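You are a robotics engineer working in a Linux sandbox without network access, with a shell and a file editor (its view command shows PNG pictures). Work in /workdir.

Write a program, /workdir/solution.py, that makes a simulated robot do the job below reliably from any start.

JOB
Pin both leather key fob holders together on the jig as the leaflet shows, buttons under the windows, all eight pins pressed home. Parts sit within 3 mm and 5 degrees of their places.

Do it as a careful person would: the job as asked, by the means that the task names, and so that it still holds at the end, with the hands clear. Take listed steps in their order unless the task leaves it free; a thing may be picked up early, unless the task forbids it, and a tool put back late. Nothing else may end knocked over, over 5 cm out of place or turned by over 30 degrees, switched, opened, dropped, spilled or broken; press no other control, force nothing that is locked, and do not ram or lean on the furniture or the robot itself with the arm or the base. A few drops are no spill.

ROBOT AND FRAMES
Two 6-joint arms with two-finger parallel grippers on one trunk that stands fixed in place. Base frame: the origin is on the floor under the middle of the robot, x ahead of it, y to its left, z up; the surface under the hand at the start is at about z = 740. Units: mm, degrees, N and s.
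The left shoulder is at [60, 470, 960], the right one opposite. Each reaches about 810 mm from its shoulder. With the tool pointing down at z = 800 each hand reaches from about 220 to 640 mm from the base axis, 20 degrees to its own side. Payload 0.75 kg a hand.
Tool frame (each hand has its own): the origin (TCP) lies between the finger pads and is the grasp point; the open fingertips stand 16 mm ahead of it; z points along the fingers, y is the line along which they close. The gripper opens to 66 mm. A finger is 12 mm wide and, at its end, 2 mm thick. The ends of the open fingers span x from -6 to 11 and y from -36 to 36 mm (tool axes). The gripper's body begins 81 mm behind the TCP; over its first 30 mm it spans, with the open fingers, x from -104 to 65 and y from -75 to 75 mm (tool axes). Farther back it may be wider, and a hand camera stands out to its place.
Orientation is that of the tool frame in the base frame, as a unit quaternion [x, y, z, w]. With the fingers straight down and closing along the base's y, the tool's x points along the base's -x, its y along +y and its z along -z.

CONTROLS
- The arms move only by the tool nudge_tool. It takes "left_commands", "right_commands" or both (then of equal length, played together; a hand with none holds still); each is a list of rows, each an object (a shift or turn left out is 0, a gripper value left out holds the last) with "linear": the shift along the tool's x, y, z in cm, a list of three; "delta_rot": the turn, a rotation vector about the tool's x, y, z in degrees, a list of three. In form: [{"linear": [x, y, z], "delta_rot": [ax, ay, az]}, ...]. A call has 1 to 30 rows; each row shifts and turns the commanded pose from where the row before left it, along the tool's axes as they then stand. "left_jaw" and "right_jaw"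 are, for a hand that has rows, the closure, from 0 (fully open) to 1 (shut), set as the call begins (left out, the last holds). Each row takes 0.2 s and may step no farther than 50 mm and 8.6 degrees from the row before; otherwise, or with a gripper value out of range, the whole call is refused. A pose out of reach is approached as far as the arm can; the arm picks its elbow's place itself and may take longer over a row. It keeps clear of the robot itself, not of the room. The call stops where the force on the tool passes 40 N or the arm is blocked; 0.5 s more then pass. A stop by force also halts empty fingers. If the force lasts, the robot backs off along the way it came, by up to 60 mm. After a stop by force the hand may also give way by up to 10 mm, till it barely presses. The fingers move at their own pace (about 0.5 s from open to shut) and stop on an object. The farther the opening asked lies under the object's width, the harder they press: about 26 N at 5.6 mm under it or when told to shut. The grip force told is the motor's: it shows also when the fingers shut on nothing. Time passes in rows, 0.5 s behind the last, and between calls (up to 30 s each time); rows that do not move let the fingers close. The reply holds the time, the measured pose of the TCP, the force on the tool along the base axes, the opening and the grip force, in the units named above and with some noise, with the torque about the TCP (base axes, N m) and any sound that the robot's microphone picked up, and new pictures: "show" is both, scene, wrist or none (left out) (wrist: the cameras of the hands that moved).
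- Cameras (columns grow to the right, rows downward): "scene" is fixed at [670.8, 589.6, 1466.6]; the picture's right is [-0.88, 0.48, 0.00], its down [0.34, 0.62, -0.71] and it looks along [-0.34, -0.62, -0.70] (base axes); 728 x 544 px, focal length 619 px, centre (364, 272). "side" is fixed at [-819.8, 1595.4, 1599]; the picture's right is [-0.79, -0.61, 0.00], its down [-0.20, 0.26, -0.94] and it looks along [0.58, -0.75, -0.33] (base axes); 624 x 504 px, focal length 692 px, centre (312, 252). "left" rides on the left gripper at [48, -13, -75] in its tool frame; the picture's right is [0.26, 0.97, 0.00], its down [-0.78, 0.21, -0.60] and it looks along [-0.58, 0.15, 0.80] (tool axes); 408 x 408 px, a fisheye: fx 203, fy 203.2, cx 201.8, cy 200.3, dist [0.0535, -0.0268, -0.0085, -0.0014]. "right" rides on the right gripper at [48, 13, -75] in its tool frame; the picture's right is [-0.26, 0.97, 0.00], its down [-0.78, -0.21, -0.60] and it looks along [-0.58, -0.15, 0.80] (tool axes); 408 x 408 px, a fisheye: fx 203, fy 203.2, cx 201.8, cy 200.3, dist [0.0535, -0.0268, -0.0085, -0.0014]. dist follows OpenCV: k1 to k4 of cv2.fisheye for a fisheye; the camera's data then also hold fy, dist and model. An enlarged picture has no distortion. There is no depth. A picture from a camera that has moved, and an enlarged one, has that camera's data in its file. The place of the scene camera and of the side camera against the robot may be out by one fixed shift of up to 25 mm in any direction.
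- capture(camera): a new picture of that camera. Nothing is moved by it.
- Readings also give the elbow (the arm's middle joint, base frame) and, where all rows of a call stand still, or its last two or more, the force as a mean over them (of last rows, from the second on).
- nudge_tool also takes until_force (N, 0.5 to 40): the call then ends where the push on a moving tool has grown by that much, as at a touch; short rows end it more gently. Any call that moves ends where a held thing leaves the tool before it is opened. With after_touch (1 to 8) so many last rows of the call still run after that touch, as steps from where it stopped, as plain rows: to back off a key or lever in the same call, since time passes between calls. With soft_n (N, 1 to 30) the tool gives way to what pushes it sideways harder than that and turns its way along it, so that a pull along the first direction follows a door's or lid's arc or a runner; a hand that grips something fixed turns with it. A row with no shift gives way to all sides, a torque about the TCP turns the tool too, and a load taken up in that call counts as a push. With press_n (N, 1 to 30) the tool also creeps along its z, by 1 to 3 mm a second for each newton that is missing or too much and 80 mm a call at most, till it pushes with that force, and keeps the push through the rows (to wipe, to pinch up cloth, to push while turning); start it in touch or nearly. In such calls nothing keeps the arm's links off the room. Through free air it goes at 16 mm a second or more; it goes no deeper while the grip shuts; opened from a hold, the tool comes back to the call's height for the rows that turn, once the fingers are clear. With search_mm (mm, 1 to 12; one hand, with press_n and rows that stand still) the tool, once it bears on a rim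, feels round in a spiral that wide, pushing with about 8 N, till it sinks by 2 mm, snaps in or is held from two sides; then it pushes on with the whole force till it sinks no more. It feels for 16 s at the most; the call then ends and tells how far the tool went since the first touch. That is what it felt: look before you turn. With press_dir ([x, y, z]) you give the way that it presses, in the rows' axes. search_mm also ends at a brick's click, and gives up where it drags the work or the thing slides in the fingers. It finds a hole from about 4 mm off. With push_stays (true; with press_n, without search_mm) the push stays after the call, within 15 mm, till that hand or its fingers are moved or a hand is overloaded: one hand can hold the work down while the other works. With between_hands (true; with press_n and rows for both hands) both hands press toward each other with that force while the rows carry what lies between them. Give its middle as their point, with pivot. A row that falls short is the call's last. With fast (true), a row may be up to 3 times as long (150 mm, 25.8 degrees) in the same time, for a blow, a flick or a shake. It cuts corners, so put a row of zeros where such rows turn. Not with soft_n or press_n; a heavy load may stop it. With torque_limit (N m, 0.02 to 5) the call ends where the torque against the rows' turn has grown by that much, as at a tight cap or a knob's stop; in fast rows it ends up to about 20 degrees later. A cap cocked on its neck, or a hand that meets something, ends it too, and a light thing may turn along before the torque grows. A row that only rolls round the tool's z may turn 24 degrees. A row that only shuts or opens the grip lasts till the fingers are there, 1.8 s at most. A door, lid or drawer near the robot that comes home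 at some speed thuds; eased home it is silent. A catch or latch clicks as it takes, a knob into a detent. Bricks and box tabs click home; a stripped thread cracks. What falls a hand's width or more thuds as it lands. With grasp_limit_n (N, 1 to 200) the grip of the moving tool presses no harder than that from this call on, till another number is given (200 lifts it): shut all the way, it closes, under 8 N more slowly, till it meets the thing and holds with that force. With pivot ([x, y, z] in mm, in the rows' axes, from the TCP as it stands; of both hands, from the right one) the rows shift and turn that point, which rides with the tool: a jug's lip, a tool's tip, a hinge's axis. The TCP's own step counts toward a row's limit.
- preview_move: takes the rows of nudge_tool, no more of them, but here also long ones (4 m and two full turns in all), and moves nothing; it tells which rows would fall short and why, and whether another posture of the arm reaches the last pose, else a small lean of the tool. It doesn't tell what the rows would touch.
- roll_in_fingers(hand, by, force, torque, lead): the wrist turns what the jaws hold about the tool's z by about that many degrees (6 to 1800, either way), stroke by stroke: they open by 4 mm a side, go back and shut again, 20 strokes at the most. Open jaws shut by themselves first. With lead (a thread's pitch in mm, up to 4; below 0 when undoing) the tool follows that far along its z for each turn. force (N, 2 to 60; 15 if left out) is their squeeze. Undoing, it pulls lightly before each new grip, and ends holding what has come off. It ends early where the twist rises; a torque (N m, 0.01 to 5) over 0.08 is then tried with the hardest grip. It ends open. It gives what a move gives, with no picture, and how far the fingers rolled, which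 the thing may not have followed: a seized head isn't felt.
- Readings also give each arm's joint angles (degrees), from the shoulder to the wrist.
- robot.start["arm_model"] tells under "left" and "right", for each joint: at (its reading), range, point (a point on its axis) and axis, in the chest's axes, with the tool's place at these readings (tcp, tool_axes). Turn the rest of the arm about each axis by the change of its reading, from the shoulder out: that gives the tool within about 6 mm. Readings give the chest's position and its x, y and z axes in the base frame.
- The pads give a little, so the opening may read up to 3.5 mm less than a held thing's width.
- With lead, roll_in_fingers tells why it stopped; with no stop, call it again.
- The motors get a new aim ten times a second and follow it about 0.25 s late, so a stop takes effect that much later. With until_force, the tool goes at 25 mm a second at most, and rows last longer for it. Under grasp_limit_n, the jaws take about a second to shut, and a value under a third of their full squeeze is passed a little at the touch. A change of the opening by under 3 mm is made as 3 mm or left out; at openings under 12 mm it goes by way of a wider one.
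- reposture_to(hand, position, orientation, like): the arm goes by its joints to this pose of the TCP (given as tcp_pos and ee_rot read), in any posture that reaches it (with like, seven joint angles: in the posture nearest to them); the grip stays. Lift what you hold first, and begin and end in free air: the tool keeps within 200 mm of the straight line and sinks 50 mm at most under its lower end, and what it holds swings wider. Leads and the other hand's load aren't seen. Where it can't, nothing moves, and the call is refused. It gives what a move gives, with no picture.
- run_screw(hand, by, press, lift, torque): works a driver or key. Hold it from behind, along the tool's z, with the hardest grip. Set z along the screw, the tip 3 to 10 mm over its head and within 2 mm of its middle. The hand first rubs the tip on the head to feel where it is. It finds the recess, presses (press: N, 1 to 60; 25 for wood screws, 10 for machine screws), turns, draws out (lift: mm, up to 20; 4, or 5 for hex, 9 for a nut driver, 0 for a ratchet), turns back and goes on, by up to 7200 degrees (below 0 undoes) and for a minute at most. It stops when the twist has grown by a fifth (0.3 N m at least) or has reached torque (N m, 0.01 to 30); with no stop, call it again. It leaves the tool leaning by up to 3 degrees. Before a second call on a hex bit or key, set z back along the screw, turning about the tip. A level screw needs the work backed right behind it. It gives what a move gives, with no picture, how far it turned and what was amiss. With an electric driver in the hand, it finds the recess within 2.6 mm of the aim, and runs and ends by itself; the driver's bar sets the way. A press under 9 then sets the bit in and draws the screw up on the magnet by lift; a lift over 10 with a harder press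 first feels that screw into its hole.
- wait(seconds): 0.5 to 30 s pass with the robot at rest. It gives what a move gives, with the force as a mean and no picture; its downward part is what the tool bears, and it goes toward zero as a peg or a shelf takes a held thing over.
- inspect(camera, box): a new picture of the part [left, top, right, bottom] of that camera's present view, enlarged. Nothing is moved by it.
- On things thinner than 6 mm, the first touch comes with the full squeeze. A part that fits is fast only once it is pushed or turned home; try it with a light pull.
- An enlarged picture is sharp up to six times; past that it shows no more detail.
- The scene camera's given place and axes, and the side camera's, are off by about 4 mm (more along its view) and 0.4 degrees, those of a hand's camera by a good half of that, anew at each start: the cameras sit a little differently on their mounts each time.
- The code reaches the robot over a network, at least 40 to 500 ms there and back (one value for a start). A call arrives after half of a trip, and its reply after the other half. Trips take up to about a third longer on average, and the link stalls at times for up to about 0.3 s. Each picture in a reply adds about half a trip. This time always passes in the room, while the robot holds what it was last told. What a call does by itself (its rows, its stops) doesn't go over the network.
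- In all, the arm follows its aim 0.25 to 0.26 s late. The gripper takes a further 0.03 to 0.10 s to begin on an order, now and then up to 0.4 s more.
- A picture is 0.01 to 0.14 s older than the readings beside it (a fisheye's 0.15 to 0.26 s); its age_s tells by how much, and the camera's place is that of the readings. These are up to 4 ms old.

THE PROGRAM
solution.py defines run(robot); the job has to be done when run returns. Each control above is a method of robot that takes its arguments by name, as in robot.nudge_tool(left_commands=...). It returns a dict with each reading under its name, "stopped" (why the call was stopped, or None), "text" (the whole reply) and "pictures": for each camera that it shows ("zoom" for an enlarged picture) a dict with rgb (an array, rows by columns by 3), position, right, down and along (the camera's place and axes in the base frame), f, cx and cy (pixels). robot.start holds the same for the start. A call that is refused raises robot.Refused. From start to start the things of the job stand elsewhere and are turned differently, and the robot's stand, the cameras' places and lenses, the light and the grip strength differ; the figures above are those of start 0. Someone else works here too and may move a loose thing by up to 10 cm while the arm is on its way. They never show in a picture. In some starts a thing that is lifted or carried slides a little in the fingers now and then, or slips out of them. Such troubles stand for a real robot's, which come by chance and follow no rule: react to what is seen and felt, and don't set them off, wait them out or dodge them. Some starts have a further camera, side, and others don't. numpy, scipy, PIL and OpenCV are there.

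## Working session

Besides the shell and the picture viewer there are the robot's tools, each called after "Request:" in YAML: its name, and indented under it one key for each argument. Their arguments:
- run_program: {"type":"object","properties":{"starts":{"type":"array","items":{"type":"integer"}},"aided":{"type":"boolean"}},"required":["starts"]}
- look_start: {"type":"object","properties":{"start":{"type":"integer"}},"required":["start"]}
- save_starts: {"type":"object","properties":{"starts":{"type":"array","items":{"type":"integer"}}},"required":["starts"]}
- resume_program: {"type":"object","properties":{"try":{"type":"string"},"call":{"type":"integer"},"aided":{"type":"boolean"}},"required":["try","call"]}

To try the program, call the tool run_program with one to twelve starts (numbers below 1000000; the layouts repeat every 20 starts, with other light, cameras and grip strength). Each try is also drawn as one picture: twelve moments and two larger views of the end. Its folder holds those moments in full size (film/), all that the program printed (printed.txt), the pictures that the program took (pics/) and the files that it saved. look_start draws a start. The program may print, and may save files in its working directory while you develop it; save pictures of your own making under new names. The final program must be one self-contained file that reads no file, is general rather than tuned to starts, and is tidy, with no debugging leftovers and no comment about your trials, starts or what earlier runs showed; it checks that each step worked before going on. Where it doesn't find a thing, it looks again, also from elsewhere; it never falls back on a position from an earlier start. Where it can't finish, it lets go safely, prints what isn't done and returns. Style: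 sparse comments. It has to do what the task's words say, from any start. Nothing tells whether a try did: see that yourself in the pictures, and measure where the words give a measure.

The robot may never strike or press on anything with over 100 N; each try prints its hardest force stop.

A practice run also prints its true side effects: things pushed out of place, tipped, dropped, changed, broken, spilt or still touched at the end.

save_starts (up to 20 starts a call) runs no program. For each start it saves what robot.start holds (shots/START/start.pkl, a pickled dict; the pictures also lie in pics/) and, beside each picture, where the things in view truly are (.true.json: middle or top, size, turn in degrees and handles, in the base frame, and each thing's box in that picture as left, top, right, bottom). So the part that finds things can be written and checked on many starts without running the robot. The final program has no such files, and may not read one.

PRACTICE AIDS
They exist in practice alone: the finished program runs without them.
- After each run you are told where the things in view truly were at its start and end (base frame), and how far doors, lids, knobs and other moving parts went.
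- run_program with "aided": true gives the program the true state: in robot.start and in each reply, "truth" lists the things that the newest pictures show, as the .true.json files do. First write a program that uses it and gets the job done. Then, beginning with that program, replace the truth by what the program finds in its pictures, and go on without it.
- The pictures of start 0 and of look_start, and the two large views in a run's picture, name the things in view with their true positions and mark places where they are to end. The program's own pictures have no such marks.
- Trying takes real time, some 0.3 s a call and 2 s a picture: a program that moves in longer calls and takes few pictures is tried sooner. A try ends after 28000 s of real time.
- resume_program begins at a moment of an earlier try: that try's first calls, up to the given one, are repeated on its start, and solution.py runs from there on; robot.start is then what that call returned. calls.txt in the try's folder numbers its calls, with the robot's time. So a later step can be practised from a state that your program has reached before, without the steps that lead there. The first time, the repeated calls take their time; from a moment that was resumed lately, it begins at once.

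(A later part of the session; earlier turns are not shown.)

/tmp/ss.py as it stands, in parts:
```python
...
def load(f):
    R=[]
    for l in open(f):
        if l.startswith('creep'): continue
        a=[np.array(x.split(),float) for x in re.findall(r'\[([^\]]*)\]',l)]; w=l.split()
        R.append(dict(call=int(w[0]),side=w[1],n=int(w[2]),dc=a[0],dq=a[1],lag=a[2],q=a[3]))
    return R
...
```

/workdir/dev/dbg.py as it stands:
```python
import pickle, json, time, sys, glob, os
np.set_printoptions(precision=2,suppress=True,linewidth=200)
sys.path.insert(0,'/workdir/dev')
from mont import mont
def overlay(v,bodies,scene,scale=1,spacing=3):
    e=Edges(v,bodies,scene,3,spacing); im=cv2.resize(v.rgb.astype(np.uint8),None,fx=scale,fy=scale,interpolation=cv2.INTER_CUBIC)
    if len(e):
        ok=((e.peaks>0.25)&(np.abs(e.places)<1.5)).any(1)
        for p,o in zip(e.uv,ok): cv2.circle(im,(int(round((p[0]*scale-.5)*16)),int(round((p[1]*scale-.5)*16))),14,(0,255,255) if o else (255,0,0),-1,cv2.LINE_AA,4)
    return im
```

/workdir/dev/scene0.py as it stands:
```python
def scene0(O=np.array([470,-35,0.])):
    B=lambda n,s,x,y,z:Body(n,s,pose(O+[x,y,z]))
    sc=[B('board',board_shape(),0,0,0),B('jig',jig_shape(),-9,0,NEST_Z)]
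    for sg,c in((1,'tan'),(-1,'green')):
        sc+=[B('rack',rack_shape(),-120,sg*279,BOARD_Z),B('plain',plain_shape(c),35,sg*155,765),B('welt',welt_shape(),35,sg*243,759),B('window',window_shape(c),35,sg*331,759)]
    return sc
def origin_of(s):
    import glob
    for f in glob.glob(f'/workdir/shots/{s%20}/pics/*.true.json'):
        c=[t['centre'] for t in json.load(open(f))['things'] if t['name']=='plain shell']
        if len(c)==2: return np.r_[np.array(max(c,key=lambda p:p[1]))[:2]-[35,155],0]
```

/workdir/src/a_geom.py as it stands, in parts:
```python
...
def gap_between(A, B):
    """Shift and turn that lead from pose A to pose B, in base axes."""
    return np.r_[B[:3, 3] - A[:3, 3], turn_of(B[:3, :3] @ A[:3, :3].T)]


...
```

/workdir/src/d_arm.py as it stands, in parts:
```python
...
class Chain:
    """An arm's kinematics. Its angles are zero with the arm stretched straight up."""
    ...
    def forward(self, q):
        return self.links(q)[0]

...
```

```bash
cd /workdir; cat dev/e_desc.py dev/hooks.py dev/e_all.py dev/mk.sh dev/res.sh dev/x.sh; cat dev/armsim.py
```

```text
LOG=[]
@hook(Arm,'send')
def _(old,self,way,*a,**k):
    c,q,x=self.command,self.q,self.friction.x.copy(); r=old(self,way,*a,**k)
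    LOG.append(dict(side=self.side,c0=c,q0=q,c1=self.command,q1=self.q,way=np.array(way),x=x,still=k.get('still',a[0] if a else 0),tag=TAG[0],t=_t[0],raw=self.reply[self.side+'_joint angles'],read=self.read,force=self.force)); return r
TAG=[None]
def run(robot):
    job=JOB[0]=Job(Spy(robot)); b=job.bench; rng=np.random.default_rng(0); t0=time.time()
    try:
        b.arms[0].follow([b.arms[0].chain.inverse(pose([340,470,1040],tool_axes(0,10,-90)))])
        arm=b.arms[1]
        for k,(at,head,tilt,pin) in enumerate((((461,-91,880),0,20,0),((497,42,890),19,59,1),((424,-70,890),10,60,1),((540,-91,880),0,35,0))):
            R=tool_axes(head,tilt,180); point=np.array([3.5,0,13])+R.T@[0,0,-34.5*pin]; T=pose(at-R@point,R)
            TAG[0]=(k,'go'); arm.follow([arm.calibration.joints_for(shifted(T,40*UP))])
            for n in range(8):
                G=shifted(T,np.r_[rng.normal(0,1,2),0]); TAG[0]=(k,'round')
                arm.follow(arm.straight(shifted(G,22*UP))+[arm.calibration.joints_for(shifted(G,13*UP))])
                if n<4:
                    TAG[0]=(k,'sink'); arm.sink(point,apply(G,point))
                else:
                    TAG[0]=(k,'plain')
                    for d in (4,4,2,2,1,1,3): arm.slide(-d*UP,5,still=1 if n%2 else 3)
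        pickle.dump((LOG,arm.chain.__dict__),open('log.pkl','wb'))
    except Exception: P(traceback.format_exc())


# ==== dev hooks
import pickle, time, traceback, functools
np.set_printoptions(precision=2,suppress=True,linewidth=220)
_out=open('dbg.txt','w'); _n=[0]; JOB=[None]; _calls=[0]; _t=[0]; _pic=[None]; _last=[None]
def P(*a): print('[%d]'%_calls[0],*[round(float(x),2) if isinstance(x,(float,np.floating)) else x for x in a],file=_out,flush=True)
def overlay(v,bodies,scene,spacing=3):
    e=Edges(v,bodies,scene,3,spacing); im=v.rgb.astype(np.uint8).copy()
    if len(e):
        ok=((e.peaks>0.25)&(np.abs(e.places)<1.5)).any(1)
        for p,o in zip(e.uv,ok): cv2.circle(im,(int(round((p[0]-.5)*16)),int(round((p[1]-.5)*16))),11,(0,255,255) if o else (255,0,0),-1,cv2.LINE_AA,4)
    return im
def save(tag,v,bodies,scene):
    _n[0]+=1; f='o%03d_%s.jpg'%(_n[0],tag); cv2.imwrite(f,overlay(v,bodies,scene+[b for b in bodies if b not in scene])[...,::-1]); return f
def rel(b):
    M=inv(JOB[0].bench.board.pose)@b.pose
    if b.kind=='pin': return '%s at %s head %.0f pitch %.1f'%(b,M[:3,3].round(1),np.degrees(np.arctan2(-M[1,2],-M[0,2])),np.degrees(np.arcsin(-np.clip(M[2,2],-1,1))))
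    return '%s at %s rot %s'%(b,M[:3,3].round(1),turn_of(M[:3,:3]).round(1))
def describe(T):
    z=T[:3,2]; return 'head %.0f tilt %.0f camz %.1f yz %.1f'%(np.degrees(np.arctan2(z[1],z[0])),np.degrees(np.arccos(-z[2])),T[2,0],T[2,1])
def sh(): return '%.2f/%d'%(_last[0].share,_last[0].count)
def hook(cls,name):
    def deco(f):
        old=getattr(cls,name); setattr(cls,name,lambda *a,**k:f(old,*a,**k)); return f
    return deco
_fit=fit
def fit(*a,**k):
    _last[0]=_fit(*a,**k); return _last[0]
class Spy:
    def __init__(s,r): s.r=r; s.start=r.start; s.Refused=r.Refused; s.truth=r.start.get('truth')
    def __getattr__(s,n):
        def f(**k):
            r=getattr(s.r,n)(**k); _calls[0]+=1; _t[0]=r.get('t',_t[0])
            if r.get('truth'): s.truth=r['truth']
            extra=[l for l in r['text'].split('\n') if not l.startswith(('left','right','chest','t:','stops so far')) and n in ('nudge_tool','wait')]
            if extra or r.get('stopped'): P('  !!',r.get('stopped'),extra)
            return r
        return f
@hook(Bench,'register')
def _(old,self,arm,views,marks,*a):
    T=arm.pose; r=old(self,arm,views,marks,*a); g=gap_between(T,arm.pose)
    P('    reg' if r else '    REGFAIL',arm.side,g,sh(),save('reg',views[0],marks,self.bodies(arm)) if not r or np.abs(g[:3]).max()>2.5 else ''); return r
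@hook(Bench,'picture')
def _(old,self,arm,around=None):
    _pic[0]=old(self,arm,around); return _pic[0]
@hook(Bench,'measure_fingers')
def _(old,self,arm):
    c=arm.camera
    try: old(self,arm)
    finally: P('fingers',gap_between(c,arm.camera),sh(),save('fing',_pic[0],arm.fingers,self.bodies(arm)))
@hook(Bench,'confirm')
def _(old,self,arm,body,place,wide):
    ok=old(self,arm,body,place,wide); sc=self.bodies(arm)
    r=fit_body([_pic[0]],body,sc,spread_of(.001,.001),1) if ok else Fit()
    P(' confirm',ok,rel(body) if ok else '%s %s'%(body,place[:3,3]-self.board.at),'%.2f/%d'%(r.share,r.count),save('conf',_pic[0],[body] if ok else [self.board],sc)); return ok
@hook(Bench,'measure_hold')
def _(old,self,arm,views):
    h=arm.hold; r=old(self,arm,views)
    P('    hold' if r else '    HOLDFAIL',gap_between(h,arm.hold),sh(),'gap',arm.gap,save('hold',views[-1],[arm.held]+self.fixed+[b for b in self.loose if b.kind=='window shell' and arm.held.kind=='pin'],self.bodies(arm))); return r
@hook(Bench,'sharpen')
def _(old,self,arm,views,marks):
    T=arm.pose; old(self,arm,views,marks); P('    sharp',gap_between(T,arm.pose),sh())
@hook(Bench,'refit')
def _(old,self,arm,views,body,*a):
    M=body.pose; r=old(self,arm,views,body,*a)
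    if len(views)>1: P('    refit',gap_between(M,body.pose),sh(),save('refit',views[-1],[body]+arm.fingers,self.bodies(arm)))
    return r
@hook(Arm,'home_in')
def _(old,self,point,goal,*a,**k):
    m=apply(self.pose,point)-goal; n=_calls[0]; r=old(self,point,goal,*a,**k); P('    home_in',m,'->',apply(self.pose,point)-goal,_calls[0]-n,'calls',r); return r
@hook(Arm,'sink')
def _(old,self,point,goal,*a):
    m=apply(self.pose,point)-goal; n=_calls[0]; r=old(self,point,goal,*a); P('    sink',a,m,'->',apply(self.pose,point)-goal,_calls[0]-n,'calls'); return r
@hook(Arm,'trim')
def _(old,self,point,goal,w,o=0,push=None):
    old(self,point,goal,w,o,push)
    if _pushing[0] is not None: P('      push',push,apply(self.pose,point)-_pushing[0][0],'dF',(self.force-_pushing[0][1]).round())
_pushing=[None]
@hook(Job,'push')
def _(old,self,arm,point,goal,limit):
    _pushing[0]=(goal,arm.force)
    try: r=old(self,arm,point,goal,limit)
    finally: _pushing[0]=None
    P('  PUSHED',r); return r
@hook(Job,'steer')
def _(old,self,arm,*a):
    T,pts=old(self,arm,*a); P('   steered',np.array(arm.miss(T,pts)),gap_between(T,arm.pose)[3:]); return T,pts
@hook(Arm,'set_jaws')
def _(old,self,o,**k):
    r=old(self,o,**k); P('    jaws',o,self.gap,self.reply[self.side+'_gripper_force']); return r
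@hook(Job,'pick')
def _(old,self,L):
    P('PICK',L.arm.side,rel(L.body),describe(L.source@L.grasp.tools),'open',L.grasp.opening,'cost',L.cost,'last',L.last); return old(self,L)
@hook(Job,'put')
def _(old,self,L):
    P('PUT',L.body,'last' if L.last else 'STOP %s'%(L.place[:3,3]-self.bench.board.at).round(),describe(L.place@inv(L.arm.hold))); return old(self,L)
@hook(Job,'insert')
def _(old,self,L,hole,aim):
    P('INSERT',hole,aim,describe(L.place@inv(L.arm.hold))); _pic[0]=None
    try: old(self,L,hole,aim)
    finally:
        if not L.arm.held: P('RESULT pin',L.body.at-self.home_of(hole)[:3,3],'lean',lean_of(L.body.pose),sh(),save('pin',_pic[0],[L.body],self.bench.bodies(L.arm)))
@hook(Job,'examine')
def _(old,self,arm,body):
    try: old(self,arm,body)
    finally: P('RESULT',body,gap_between(self.bench.place_of(body.kind,body.side),body.pose),sh(),save('result',_pic[0],[body,self.bench.jig],self.bench.bodies(arm)))
@hook(Job,'press')
def _(old,self,hole):
    P('PRESS',hole); old(self,hole)
@hook(Job,'drag')
def _(old,self,bodies):
    P('DRAG',[rel(b) for b in bodies])
    try: old(self,bodies)
    finally: P('DRAGGED',[(rel(b),self.drags[b][-1].round()) for b in bodies if b in self.drags],describe(self.active.pose))
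@hook(Job,'recover')
def _(old,self,t):
    P('TROUBLE',t); old(self,t)
@hook(Job,'hover')
def _(old,self,arm,*a):
    P('  hover',arm.side,np.round(a)); old(self,arm,*a)
@hook(Job,'next_leg')
def _(old,self,*a):
    snapshot(self); return old(self,*a)
def snapshot(job):
    b=job.bench; ix=b.loose.index
    st=dict(call=_calls[0],fixed=[x.pose for x in b.fixed],leaflet=b.leaflet.pose,platform=b.platform.pose,
      loose=[(x.kind,x.side,x.pose) for x in b.loose],active=b.arms.index(job.active) if job.active else None,
      pinned={h:ix(p) for h,p in job.pinned.items()},pressed=job.pressed,opening=job.opening,
      arms=[dict(x=a.calibration.x,P=a.calibration.P,camera=a.camera,friction=dict(a.friction.__dict__),command=a.command,chain=dict(a.chain.__dict__),
                 lens={k:v for k,v in a.lens.__dict__.items() if k!='rgb'},held=ix(a.held) if a.held else None,hold=a.hold) for a in b.arms])
    pickle.dump(st,open('ck%04d.pkl'%_calls[0],'wb'))
def restore(robot,st):
    spy=Spy(robot); start=dict(robot.start); _calls[0]=st['call']
    dummy=dict(rgb=np.zeros((408,408,3)),f=200,cx=200,cy=200,right=[1,0,0],down=[0,1,0],along=[0,0,1],position=[0,0,0])
    start['pictures']={'left':dummy,'right':dummy}; spy.start=start
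    job=JOB[0]=Job(spy); b=job.bench
    for x,M in zip(b.fixed,st['fixed']): x.pose=M
    b.leaflet.pose,b.platform.pose,b.loose=st['leaflet'],st['platform'],[]
    for k,s,M in st['loose']:
        x=Body('pin',b.pin_shape,M,s) if k=='pin' else b.parts[k,s]; x.pose=M; b.loose.append(x)
    for a,d in zip(b.arms,st['arms']):
        a.chain.__dict__.update(d['chain']); a.lens.__dict__.update(d['lens']); a.q=None; a.note(start)
        a.calibration.x,a.calibration.P,a.camera,a.command,a.hold=d['x'],d['P'],d['camera'],d['command'],d['hold']; a.friction.__dict__.update(d['friction'] if 'gearing' in d['friction'] else {})
        a.held=None if d['held'] is None else b.loose[d['held']]
    job.active=None if st['active'] is None else b.arms[st['active']]
    job.pinned={h:b.loose[i] for h,i in st.get('pinned',{}).items()}; job.pressed=set(st.get('pressed',())); job.opening=st.get('opening',66)
    return job
def run(robot):
    t=time.process_time()
    if 'STATE' in globals():
        job=restore(robot,STATE); job.survey=lambda:None; lay=job.lay
        job.lay=lambda b:None if b in job.bench.loose and b is not job.active.held and job.seated(b,2) else lay(b)
    else: job=JOB[0]=Job(Spy(robot))
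    try:
        job.work(); P('DONE'); job.park(job.active)
    except Exception: P('FAILED',traceback.format_exc())
    P('cpu',time.process_time()-t,'t',_t[0])
#!/bin/bash
# build solution.py from the src modules plus an experiment
cd /workdir; cat src/[a-${UPTO:-z}]_*.py "$@" > solution.py; python -c "import ast;ast.parse(open('solution.py').read())"
#!/bin/bash
# dev/res.sh RUNDIR CALL script : build solution.py that resumes from a checkpoint
cd /workdir; python - "$1" "$2" > /tmp/_state.py <<'X'
import sys,base64,zlib
print("import base64,zlib\nSTATE=pickle.loads(zlib.decompress(base64.b64decode(%r)))"%base64.b64encode(zlib.compress(open('%s/ck%04d.pkl'%(sys.argv[1],int(sys.argv[2])),'rb').read())))
X
shift; shift; dev/mk.sh dev/hooks.py /tmp/_state.py "$@"
#!/bin/bash
# run a dev script on top of the src modules
cd /workdir; f=$(mktemp /tmp/x_XXXX.py); cat src/[a-${UPTO:-z}]_*.py dev/dbg.py dev/scene0.py dev/state.py "$1" > $f; shift; python $f "$@"; rm $f
class SimRobot:
    """Dead bands and aim noise, no contact"""
    def __init__(s,seed):
        s.start=pickle.load(open('/workdir/shots/1/start.pkl','rb')); s.rng=np.random.default_rng(seed); s.calls=0; s.path=[]
    def setup(s,side,q):
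        r=s.rng; s.side=side; s.chain=Chain(s.start,side); s.q=q.copy(); s.M=s.chain.forward(q); s.dp=np.zeros(3); s.dr=np.zeros(3)
        s.play=np.array([0.15,0.85,0.43,0.16,0.18,0.17])*r.uniform(0.75,1.25,6); s.sag=np.array([0,0.4,-0.1,0,0,0])+r.normal(0,[.03,.1,.1,.03,.1,.03]); s.z=np.zeros(6); s.c=q.copy(); s.q=q.copy(); s.z=s.sag.clip(-s.play,s.play)
        s.start.update(s.reading())
    def reading(s):
        T=s.chain.forward(s.q); a=(s.q-s.chain.zeros)*s.chain.signs; k=s.side+'_'
        return {k+'finger_gap':10,k+'ft_force':[0,0,0],k+'tcp_pos':T[:3,3].round(1),k+'ee_rot':Rotation.from_matrix(T[:3,:3]).as_quat().round(3),k+'joint angles':np.insert(a,2,0).round(1),'stopped':None}
    def wait(s,**k): return s.reading()
    def nudge_tool(s,**k):
        s.calls+=1; s.path=[]; rows=k[s.side+'_commands']
        if any(any(r['linear']) for r in rows): s.dp=s.rng.normal(0,1,3)*[.2,.2,.4]
        if any(np.abs(r.get('delta_rot',0)).max()>0.05 for r in rows): s.dr=s.rng.normal(0,0.25,3)
        for r in rows:
            s.M=s.M@pose(np.array(r['linear'])*10,turn(r.get('delta_rot',[0,0,0])))
            c=s.chain.inverse(pose(s.M[:3,3]+s.dp,turn(s.dr)@s.M[:3,:3]))
            for t in (.25,.5,.75,1):
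                ct=s.c+(c-s.c)*t; 
                s.z=np.clip(s.z+(c-s.c)/4,-s.play,s.play); s.q=ct+s.sag-0.95*s.z; s.path.append(s.q)
            s.c=c
        return s.reading()
def scenarios():
    b=load_bench('runs/012_start1'); out=[]; rng=np.random.default_rng(1); arm=b.arms[1]
    while len(out)<60:
        pin=len(out)%2; at=np.array([rng.uniform(420,600),rng.uniform(-200,50),800.])
        R=tool_axes(rng.uniform(-30,110),rng.uniform(45,60) if pin else rng.uniform(10,40),180 if pin or rng.random()<.7 else 0)
        point=np.array([3.5,0,13])+R.T@[0,0,-34.5 if pin else 0]; T=pose(at-R@point,R)
        if min(arm.chain.room(arm.chain.inverse(shifted(T,h*UP))) for h in (0,40))>12: out.append((T,point))
    return out
```

```bash
cd /workdir; cat > /tmp/an1.py <<'E'
LOG,cd=pickle.load(open('runs/035_start0/log.pkl','rb'))
ch=Chain.__new__(Chain); ch.__dict__.update(cd)
np.set_printoptions(precision=2,suppress=True,linewidth=220)
for e in LOG:
    if e['tag'] is None or e['tag'][0]!=1: continue
    C0,C1,Q0,Q1=[ch.forward(e[k]) for k in ('c0','c1','q0','q1')]
    print('%-6s st%d n%d'%(e['tag'][1],e['still'],len(e['way'])),'dc',e['c1']-e['c0'],'dq',e['q1']-e['q0'],'q-c',e['q1']-e['c1'],'| dC',gap_between(C0,C1)[:3],'dQ',gap_between(Q0,Q1)[:3])
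E
dev/x.sh /tmp/an1.py
```

```text
go     st0 n7 dc [ 10.3    5.3   -9.58 -43.09 -18.22  20.74] dq [ 10.55   5.25  -8.34 -43.21 -18.1   21.23] q-c [ 0.21 -0.19  0.31  0.55  0.71 -0.12] | dC [ 34.45 132.3   85.74] dQ [ 31.1  127.79  78.49]
round  st0 n3 dc [-0.09  1.76  2.82 -4.38 -1.69  5.6 ] dq [-0.01  1.78  2.13 -4.92 -2.09  5.69] q-c [ 0.28 -0.17 -0.38  0.01  0.31 -0.03] | dC [ -0.68  -3.49 -31.52] dQ [  0.32   0.51 -25.5 ]
sink   st1 n2 dc [-0.07  0.52  0.33 -1.   -0.41  1.23] dq [-0.01  0.46  0.18 -0.49 -0.23  0.89] q-c [ 0.34 -0.23 -0.54  0.52  0.49 -0.37] | dC [ 0.57 -0.27 -6.36] dQ [-0.02  0.08 -5.5 ]
sink   st1 n1 dc [-0.03  0.27  0.18 -0.55 -0.21  0.67] dq [-0.15  0.26  0.02 -0.4  -0.28  0.42] q-c [ 0.22 -0.24 -0.7   0.66  0.41 -0.62] | dC [ 0.23 -0.16 -3.38] dQ [ 1.41 -0.28 -2.3 ]
sink   st1 n1 dc [ 0.02  0.11  0.16 -0.32 -0.09  0.41] dq [ 0.    0.18  0.27 -0.39 -0.06  0.51] q-c [ 0.21 -0.17 -0.59  0.59  0.43 -0.53] | dC [-0.22 -0.09 -1.73] dQ [-0.22 -0.62 -3.19]
round  st0 n4 dc [-0.03 -0.56 -1.41  2.24  0.98 -2.77] dq [ 0.01 -0.27 -1.46  1.76  1.17 -2.22] q-c [ 0.25  0.12 -0.64  0.12  0.62  0.03] | dC [ 1.58  0.87 12.05] dQ [1.82 0.62 9.89]
sink   st1 n2 dc [ 0.2   0.66  0.18 -1.   -0.17  1.36] dq [ 0.    0.35  0.13 -0.96 -0.29  1.25] q-c [ 0.05 -0.19 -0.69  0.16  0.5  -0.09] | dC [-1.32  1.4  -6.9 ] dQ [ 0.51  0.6  -3.09]
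sink   st1 n1 dc [ 0.01  0.13  0.3  -0.51 -0.17  0.66] dq [ 0.02  0.12  0.26 -0.43 -0.13  0.58] q-c [ 0.06 -0.2  -0.73  0.25  0.53 -0.17] | dC [-0.27 -0.32 -2.71] dQ [-0.31 -0.21 -2.4 ]
sink   st1 n1 dc [ 0.    0.12  0.18 -0.36 -0.12  0.46] dq [-0.02  0.34  0.02  0.   -0.2  -0.06] q-c [ 0.04  0.01 -0.89  0.61  0.45 -0.68] | dC [-0.12 -0.16 -2.  ] dQ [-0.1   0.31 -3.92]
sink   st1 n1 dc [-0.06  0.15 -0.95  0.96  0.27 -1.24] dq [-0.01  0.04 -0.01  0.74 -0.08 -0.84] q-c [ 0.09 -0.1   0.05  0.39  0.1  -0.27] | dC [1.49 1.48 3.29] dQ [-0.8   0.09 -1.69]
round  st0 n4 dc [ 0.04 -1.12  0.41  0.96  0.27 -1.29] dq [ 0.02 -0.7  -0.27  1.11  0.4  -1.5 ] q-c [ 0.06  0.32 -0.64  0.54  0.22 -0.48] | dC [-1.67 -1.59  7.96] dQ [-0.39 -0.19  7.7 ]
sink   st1 n2 dc [-0.1   0.69  0.28 -1.12 -0.49  1.37] dq [-0.03  0.26  0.08 -0.96 -0.4   1.17] q-c [ 0.14 -0.11 -0.84  0.7   0.31 -0.69] | dC [ 1.02 -0.14 -7.7 ] dQ [ 0.8   0.91 -1.6 ]
sink   st1 n1 dc [-0.02  0.17 -0.71  0.64  0.21 -0.81] dq [ 0.03  0.12  0.03  0.21  0.02 -0.32] q-c [ 0.19 -0.16 -0.1   0.27  0.13 -0.19] | dC [0.92 1.28 1.9 ] dQ [-0.6 -0.  -2. ]
sink   st1 n2 dc [ 0.13  0.04  0.95 -1.18 -0.29  1.56] dq [-0.04  0.04  0.18 -0.65 -0.06  0.94] q-c [ 0.01 -0.16 -0.87  0.81  0.36 -0.81] | dC [-1.94 -0.92 -5.02] dQ [ 0.7  -0.59 -0.5 ]
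sink   st1 n1 dc [-0.03  0.05 -0.64  0.7   0.21 -0.9 ] dq [-0.    0.06 -0.01  0.3   0.01 -0.49] q-c [ 0.04 -0.15 -0.24  0.4   0.16 -0.4 ] | dC [0.9  0.97 2.68] dQ [-0.31 -0.11 -1.19]
sink   st1 n1 dc [ 0.04  0.03  0.74 -0.92 -0.27  1.18] dq [ 0.    0.04  0.54 -0.84 -0.2   1.19] q-c [ 0.01 -0.14 -0.44  0.48  0.24 -0.39] | dC [-1.04 -1.03 -3.88] dQ [-0.31 -0.93 -2.7 ]
round  st0 n4 dc [-0.01 -1.3  -0.15  1.6   0.5  -2.05] dq [-0.   -1.27 -0.02  1.21  0.63 -1.61] q-c [ 0.01 -0.1  -0.32  0.09  0.37  0.06] | dC [-0.56 -1.   12.86] dQ [-0.38 -1.76 12.19]
sink   st1 n2 dc [ 0.06  0.56  0.3  -1.01 -0.3   1.31] dq [ 0.01  0.48  0.02 -0.91 -0.24  1.22] q-c [-0.04 -0.18 -0.59  0.19  0.43 -0.03] | dC [-0.4   0.45 -6.54] dQ [ 0.58  0.76 -3.89]
sink   st1 n1 dc [ 0.02  0.27 -0.01 -0.31 -0.09  0.4 ] dq [-0.01  0.22  0.05 -0.22 -0.06  0.25] q-c [-0.07 -0.23 -0.53  0.28  0.46 -0.19] | dC [ 0.02  0.41 -2.44] dQ [ 0.11 -0.08 -2.52]
sink   st1 n1 dc [ 0.02  0.17  0.07 -0.28 -0.07  0.36] dq [ 0.02  0.13  0.14 -0.35 -0.1   0.48] q-c [-0.07 -0.26 -0.45  0.21  0.43 -0.07] | dC [-0.12  0.16 -1.84] dQ [-0.18  0.02 -1.88]
sink   st1 n1 dc [ 0.01  0.11  0.12 -0.27 -0.08  0.35] dq [ 0.01  0.22 -0.07 -0.21 -0.03  0.26] q-c [-0.06 -0.15 -0.64  0.28  0.49 -0.16] | dC [-0.12 -0.05 -1.56] dQ [ 0.17  0.36 -1.61]
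sink   st1 n1 dc [ 0.    0.09  0.08 -0.21 -0.06  0.27] dq [-0.01  0.06  0.05 -0.09 -0.05  0.11] q-c [-0.08 -0.18 -0.67  0.4   0.5  -0.31] | dC [-0.05 -0.03 -1.25] dQ [ 0.02 -0.08 -0.9 ]
round  st0 n4 dc [-0.37 -1.   -0.78  2.25  0.36 -2.96] dq [-0.03 -0.72 -0.56  2.38  0.32 -3.01] q-c [ 0.26  0.1  -0.45  0.53  0.47 -0.37] | dC [ 2.83 -1.36 12.66] dQ [-0.92  0.39  7.7 ]
plain  st3 n1 dc [-0.    0.32  0.23 -0.64 -0.23  0.81] dq [-0.01 -0.    0.37 -0.81 -0.35  1.  ] q-c [ 0.25 -0.22 -0.31  0.35  0.34 -0.17] | dC [ 0.03 -0.02 -4.  ] dQ [ 0.03  0.02 -1.  ]
plain  st3 n1 dc [-0.    0.32  0.22 -0.64 -0.22  0.81] dq [-0.01  0.27  0.05 -0.48 -0.19  0.62] q-c [ 0.24 -0.28 -0.47  0.52  0.37 -0.36] | dC [ 0.03 -0.02 -4.  ] dQ [ 0.28  0.37 -2.5 ]
plain  st3 n1 dc [ 0.    0.16  0.11 -0.32 -0.11  0.41] dq [ 0.01  0.13  0.1  -0.18 -0.08  0.28] q-c [ 0.26 -0.31 -0.49  0.66  0.4  -0.49] | dC [-0.03 -0.02 -1.97] dQ [-0.2   0.02 -1.81]
plain  st3 n1 dc [ 0.    0.16  0.11 -0.32 -0.1   0.41] dq [-0.01  0.17  0.02 -0.31 -0.1   0.33] q-c [ 0.25 -0.3  -0.58  0.68  0.4  -0.57] | dC [-0.03 -0.02 -1.97] dQ [ 0.21  0.19 -1.49]
plain  st3 n1 dc [ 0.    0.08  0.06 -0.17 -0.05  0.22] dq [-0.04  0.2   0.05 -0.2  -0.19  0.28] q-c [ 0.2  -0.18 -0.59  0.66  0.27 -0.51] | dC [-0.04 -0.02 -1.03] dQ [ 0.27  0.09 -2.2 ]
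plain  st3 n1 dc [ 0.    0.08  0.06 -0.17 -0.05  0.22] dq [ 0.    0.03  0.02 -0.04  0.04 -0.  ] q-c [ 0.2  -0.22 -0.63  0.8   0.36 -0.73] | dC [-0.04 -0.02 -1.03] dQ [ 0.01 -0.2  -0.49]
plain  st3 n1 dc [-0.    0.26  0.14 -0.49 -0.15  0.62] dq [-0.01  0.24  0.11 -0.59 -0.14  0.7 ] q-c [ 0.19 -0.24 -0.66  0.7   0.37 -0.65] | dC [ 0.02 -0.02 -3.05] dQ [ 0.31  0.02 -2.41]
round  st0 n5 dc [ 0.07 -1.82 -0.39  2.4   0.9  -2.99] dq [-0.01 -1.8   0.01  2.28  0.86 -2.9 ] q-c [ 0.12 -0.22 -0.27  0.58  0.33 -0.56] | dC [-1.07 -0.85 18.95] dQ [-1.2 -2.6 16.1]
plain  st1 n1 dc [-0.    0.32  0.23 -0.64 -0.23  0.81] dq [ 0.    0.29  0.02 -0.5  -0.17  0.58] q-c [ 0.12 -0.25 -0.48  0.72  0.38 -0.79] | dC [ 0.04 -0.01 -4.  ] dQ [ 0.3   0.5  -2.51]
plain  st1 n1 dc [-0.    0.32  0.21 -0.64 -0.22  0.81] dq [ 0.    0.38  0.08 -0.69 -0.23  0.92] q-c [ 0.13 -0.19 -0.62  0.68  0.38 -0.68] | dC [ 0.04 -0.01 -4.  ] dQ [ 0.31  0.49 -3.6 ]
plain  st1 n1 dc [ 0.    0.16  0.11 -0.33 -0.1   0.41] dq [-0.06  0.1   0.09 -0.3  -0.15  0.39] q-c [ 0.07 -0.24 -0.64  0.7   0.34 -0.7 ] | dC [-0.02 -0.02 -1.97] dQ [ 0.49 -0.2  -1.2 ]
plain  st1 n1 dc [ 0.    0.16  0.11 -0.33 -0.1   0.41] dq [ 0.02  0.1   0.11 -0.27 -0.09  0.32] q-c [ 0.09 -0.3  -0.64  0.75  0.35 -0.79] | dC [-0.02 -0.02 -1.97] dQ [-0.19  0.1  -1.4 ]
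plain  st1 n1 dc [ 0.    0.08  0.06 -0.17 -0.05  0.22] dq [ 0.01  0.11  0.08 -0.26 -0.03  0.3 ] q-c [ 0.1  -0.27 -0.62  0.67  0.37 -0.72] | dC [-0.04 -0.02 -1.03] dQ [-0.   -0.1  -1.39]
plain  st1 n1 dc [ 0.    0.08  0.06 -0.17 -0.05  0.22] dq [ 0.01  0.14  0.05 -0.15 -0.09  0.2 ] q-c [ 0.11 -0.21 -0.64  0.69  0.34 -0.74] | dC [-0.04 -0.02 -1.03] dQ [-0.18  0.21 -1.62]
plain  st1 n1 dc [-0.    0.26  0.14 -0.5  -0.15  0.62] dq [-0.02  0.26  0.03 -0.56 -0.2   0.57] q-c [ 0.09 -0.21 -0.75  0.63  0.29 -0.79] | dC [ 0.02 -0.01 -3.05] dQ [ 0.47  0.38 -2.19]
round  st0 n4 dc [ 0.18 -1.14 -1.43  2.99  1.   -3.76] dq [ 0.02 -0.82 -0.97  2.43  1.09 -3.06] q-c [-0.08  0.11 -0.29  0.07  0.37 -0.09] | dC [-0.87  2.57 17.43] dQ [ 0.22 -0.49 11.5 ]
plain  st3 n1 dc [-0.    0.32  0.23 -0.64 -0.23  0.8 ] dq [-0.01  0.06  0.01 -0.19 -0.26  0.38] q-c [-0.08 -0.15 -0.5   0.52  0.34 -0.52] | dC [ 0.04 -0.   -4.  ] dQ [-0.01  0.8  -0.3 ]
plain  st3 n1 dc [-0.    0.32  0.21 -0.64 -0.22  0.8 ] dq [ 0.    0.19  0.07 -0.4  -0.15  0.53] q-c [-0.07 -0.28 -0.64  0.75  0.41 -0.8 ] | dC [ 0.04 -0.   -4.  ] dQ [ 0.1   0.29 -1.9 ]
plain  st3 n1 dc [ 0.    0.16  0.11 -0.32 -0.11  0.41] dq [ 0.01  0.23  0.19 -0.41 -0.18  0.57] q-c [-0.07 -0.21 -0.56  0.66  0.34 -0.63] | dC [-0.02 -0.02 -1.97] dQ [-0.2   0.02 -3.21]
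plain  st3 n1 dc [ 0.    0.16  0.11 -0.32 -0.1   0.41] dq [-0.01  0.12  0.23 -0.4  -0.17  0.5 ] q-c [-0.08 -0.25 -0.45  0.59  0.27 -0.54] | dC [-0.02 -0.02 -1.97] dQ [-0.1 -0.2 -2.2]
plain  st3 n1 dc [ 0.    0.08  0.06 -0.17 -0.05  0.22] dq [-0.02  0.04  0.18 -0.28 -0.11  0.32] q-c [-0.1  -0.29 -0.33  0.48  0.21 -0.44] | dC [-0.03 -0.02 -1.03] dQ [-0.01 -0.31 -1.2 ]
plain  st3 n1 dc [ 0.    0.08  0.06 -0.17 -0.05  0.22] dq [ 0.02  0.06  0.02 -0.01  0.05  0.  ] q-c [-0.08 -0.31 -0.37  0.65  0.31 -0.66] | dC [-0.03 -0.02 -1.03] dQ [-0.18 -0.09 -0.8 ]
plain  st3 n1 dc [-0.    0.26  0.14 -0.49 -0.15  0.62] dq [-0.    0.21  0.16 -0.71 -0.2   0.86] q-c [-0.08 -0.36 -0.36  0.43  0.26 -0.41] | dC [ 0.02 -0.01 -3.05] dQ [ 0.2   0.21 -2.2 ]
round  st0 n4 dc [ 0.06 -1.66 -0.66  2.6   0.8  -3.24] dq [ 0.01 -1.16 -0.42  2.81  0.92 -3.26] q-c [-0.12  0.14 -0.11  0.65  0.38 -0.43] | dC [-0.84  0.1  18.7 ] dQ [-1.21 -1.7  10.81]
plain  st1 n1 dc [-0.    0.32  0.22 -0.64 -0.23  0.81] dq [-0.    0.03 -0.01 -0.42 -0.14  0.28] q-c [-0.13 -0.14 -0.34  0.87  0.47 -0.95] | dC [ 0.04  0.01 -4.  ] dQ [0.39 0.49 0.5 ]
plain  st1 n1 dc [-0.    0.33  0.21 -0.64 -0.22  0.81] dq [ 0.01  0.31  0.03 -0.7  -0.19  0.89] q-c [-0.11 -0.16 -0.53  0.81  0.5  -0.87] | dC [ 0.04  0.01 -4.  ] dQ [ 0.4  0.6 -2.4]
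plain  st1 n1 dc [ 0.    0.16  0.11 -0.32 -0.1   0.41] dq [-0.01  0.18 -0.02 -0.19 -0.07  0.32] q-c [-0.12 -0.14 -0.66  0.94  0.53 -0.96] | dC [-0.02 -0.01 -1.97] dQ [ 0.2  0.2 -1.5]
plain  st1 n1 dc [ 0.    0.16  0.11 -0.32 -0.1   0.41] dq [ 0.    0.15  0.02 -0.51 -0.27  0.5 ] q-c [-0.12 -0.14 -0.74  0.75  0.37 -0.87] | dC [-0.02 -0.01 -1.97] dQ [ 0.19  0.89 -0.9 ]
plain  st1 n1 dc [ 0.    0.08  0.06 -0.17 -0.05  0.22] dq [ 0.    0.14  0.03 -0.09  0.02  0.11] q-c [-0.12 -0.08 -0.78  0.84  0.44 -0.98] | dC [-0.03 -0.01 -1.03] dQ [ 0.  -0.2 -1.7]
plain  st1 n1 dc [ 0.    0.08  0.06 -0.17 -0.05  0.22] dq [-0.01  0.01  0.24 -0.48 -0.21  0.7 ] q-c [-0.13 -0.15 -0.6   0.54  0.28 -0.5 ] | dC [-0.03 -0.01 -1.03] dQ [-0.1   0.01 -0.9 ]
plain  st1 n1 dc [ 0.    0.24  0.16 -0.5  -0.15  0.63] dq [ 0.02  0.04  0.19 -0.41  0.04  0.5 ] q-c [-0.11 -0.36 -0.58  0.63  0.47 -0.62] | dC [-0.05 -0.02 -3.  ] dQ [-0.09 -0.5  -1.01]
```

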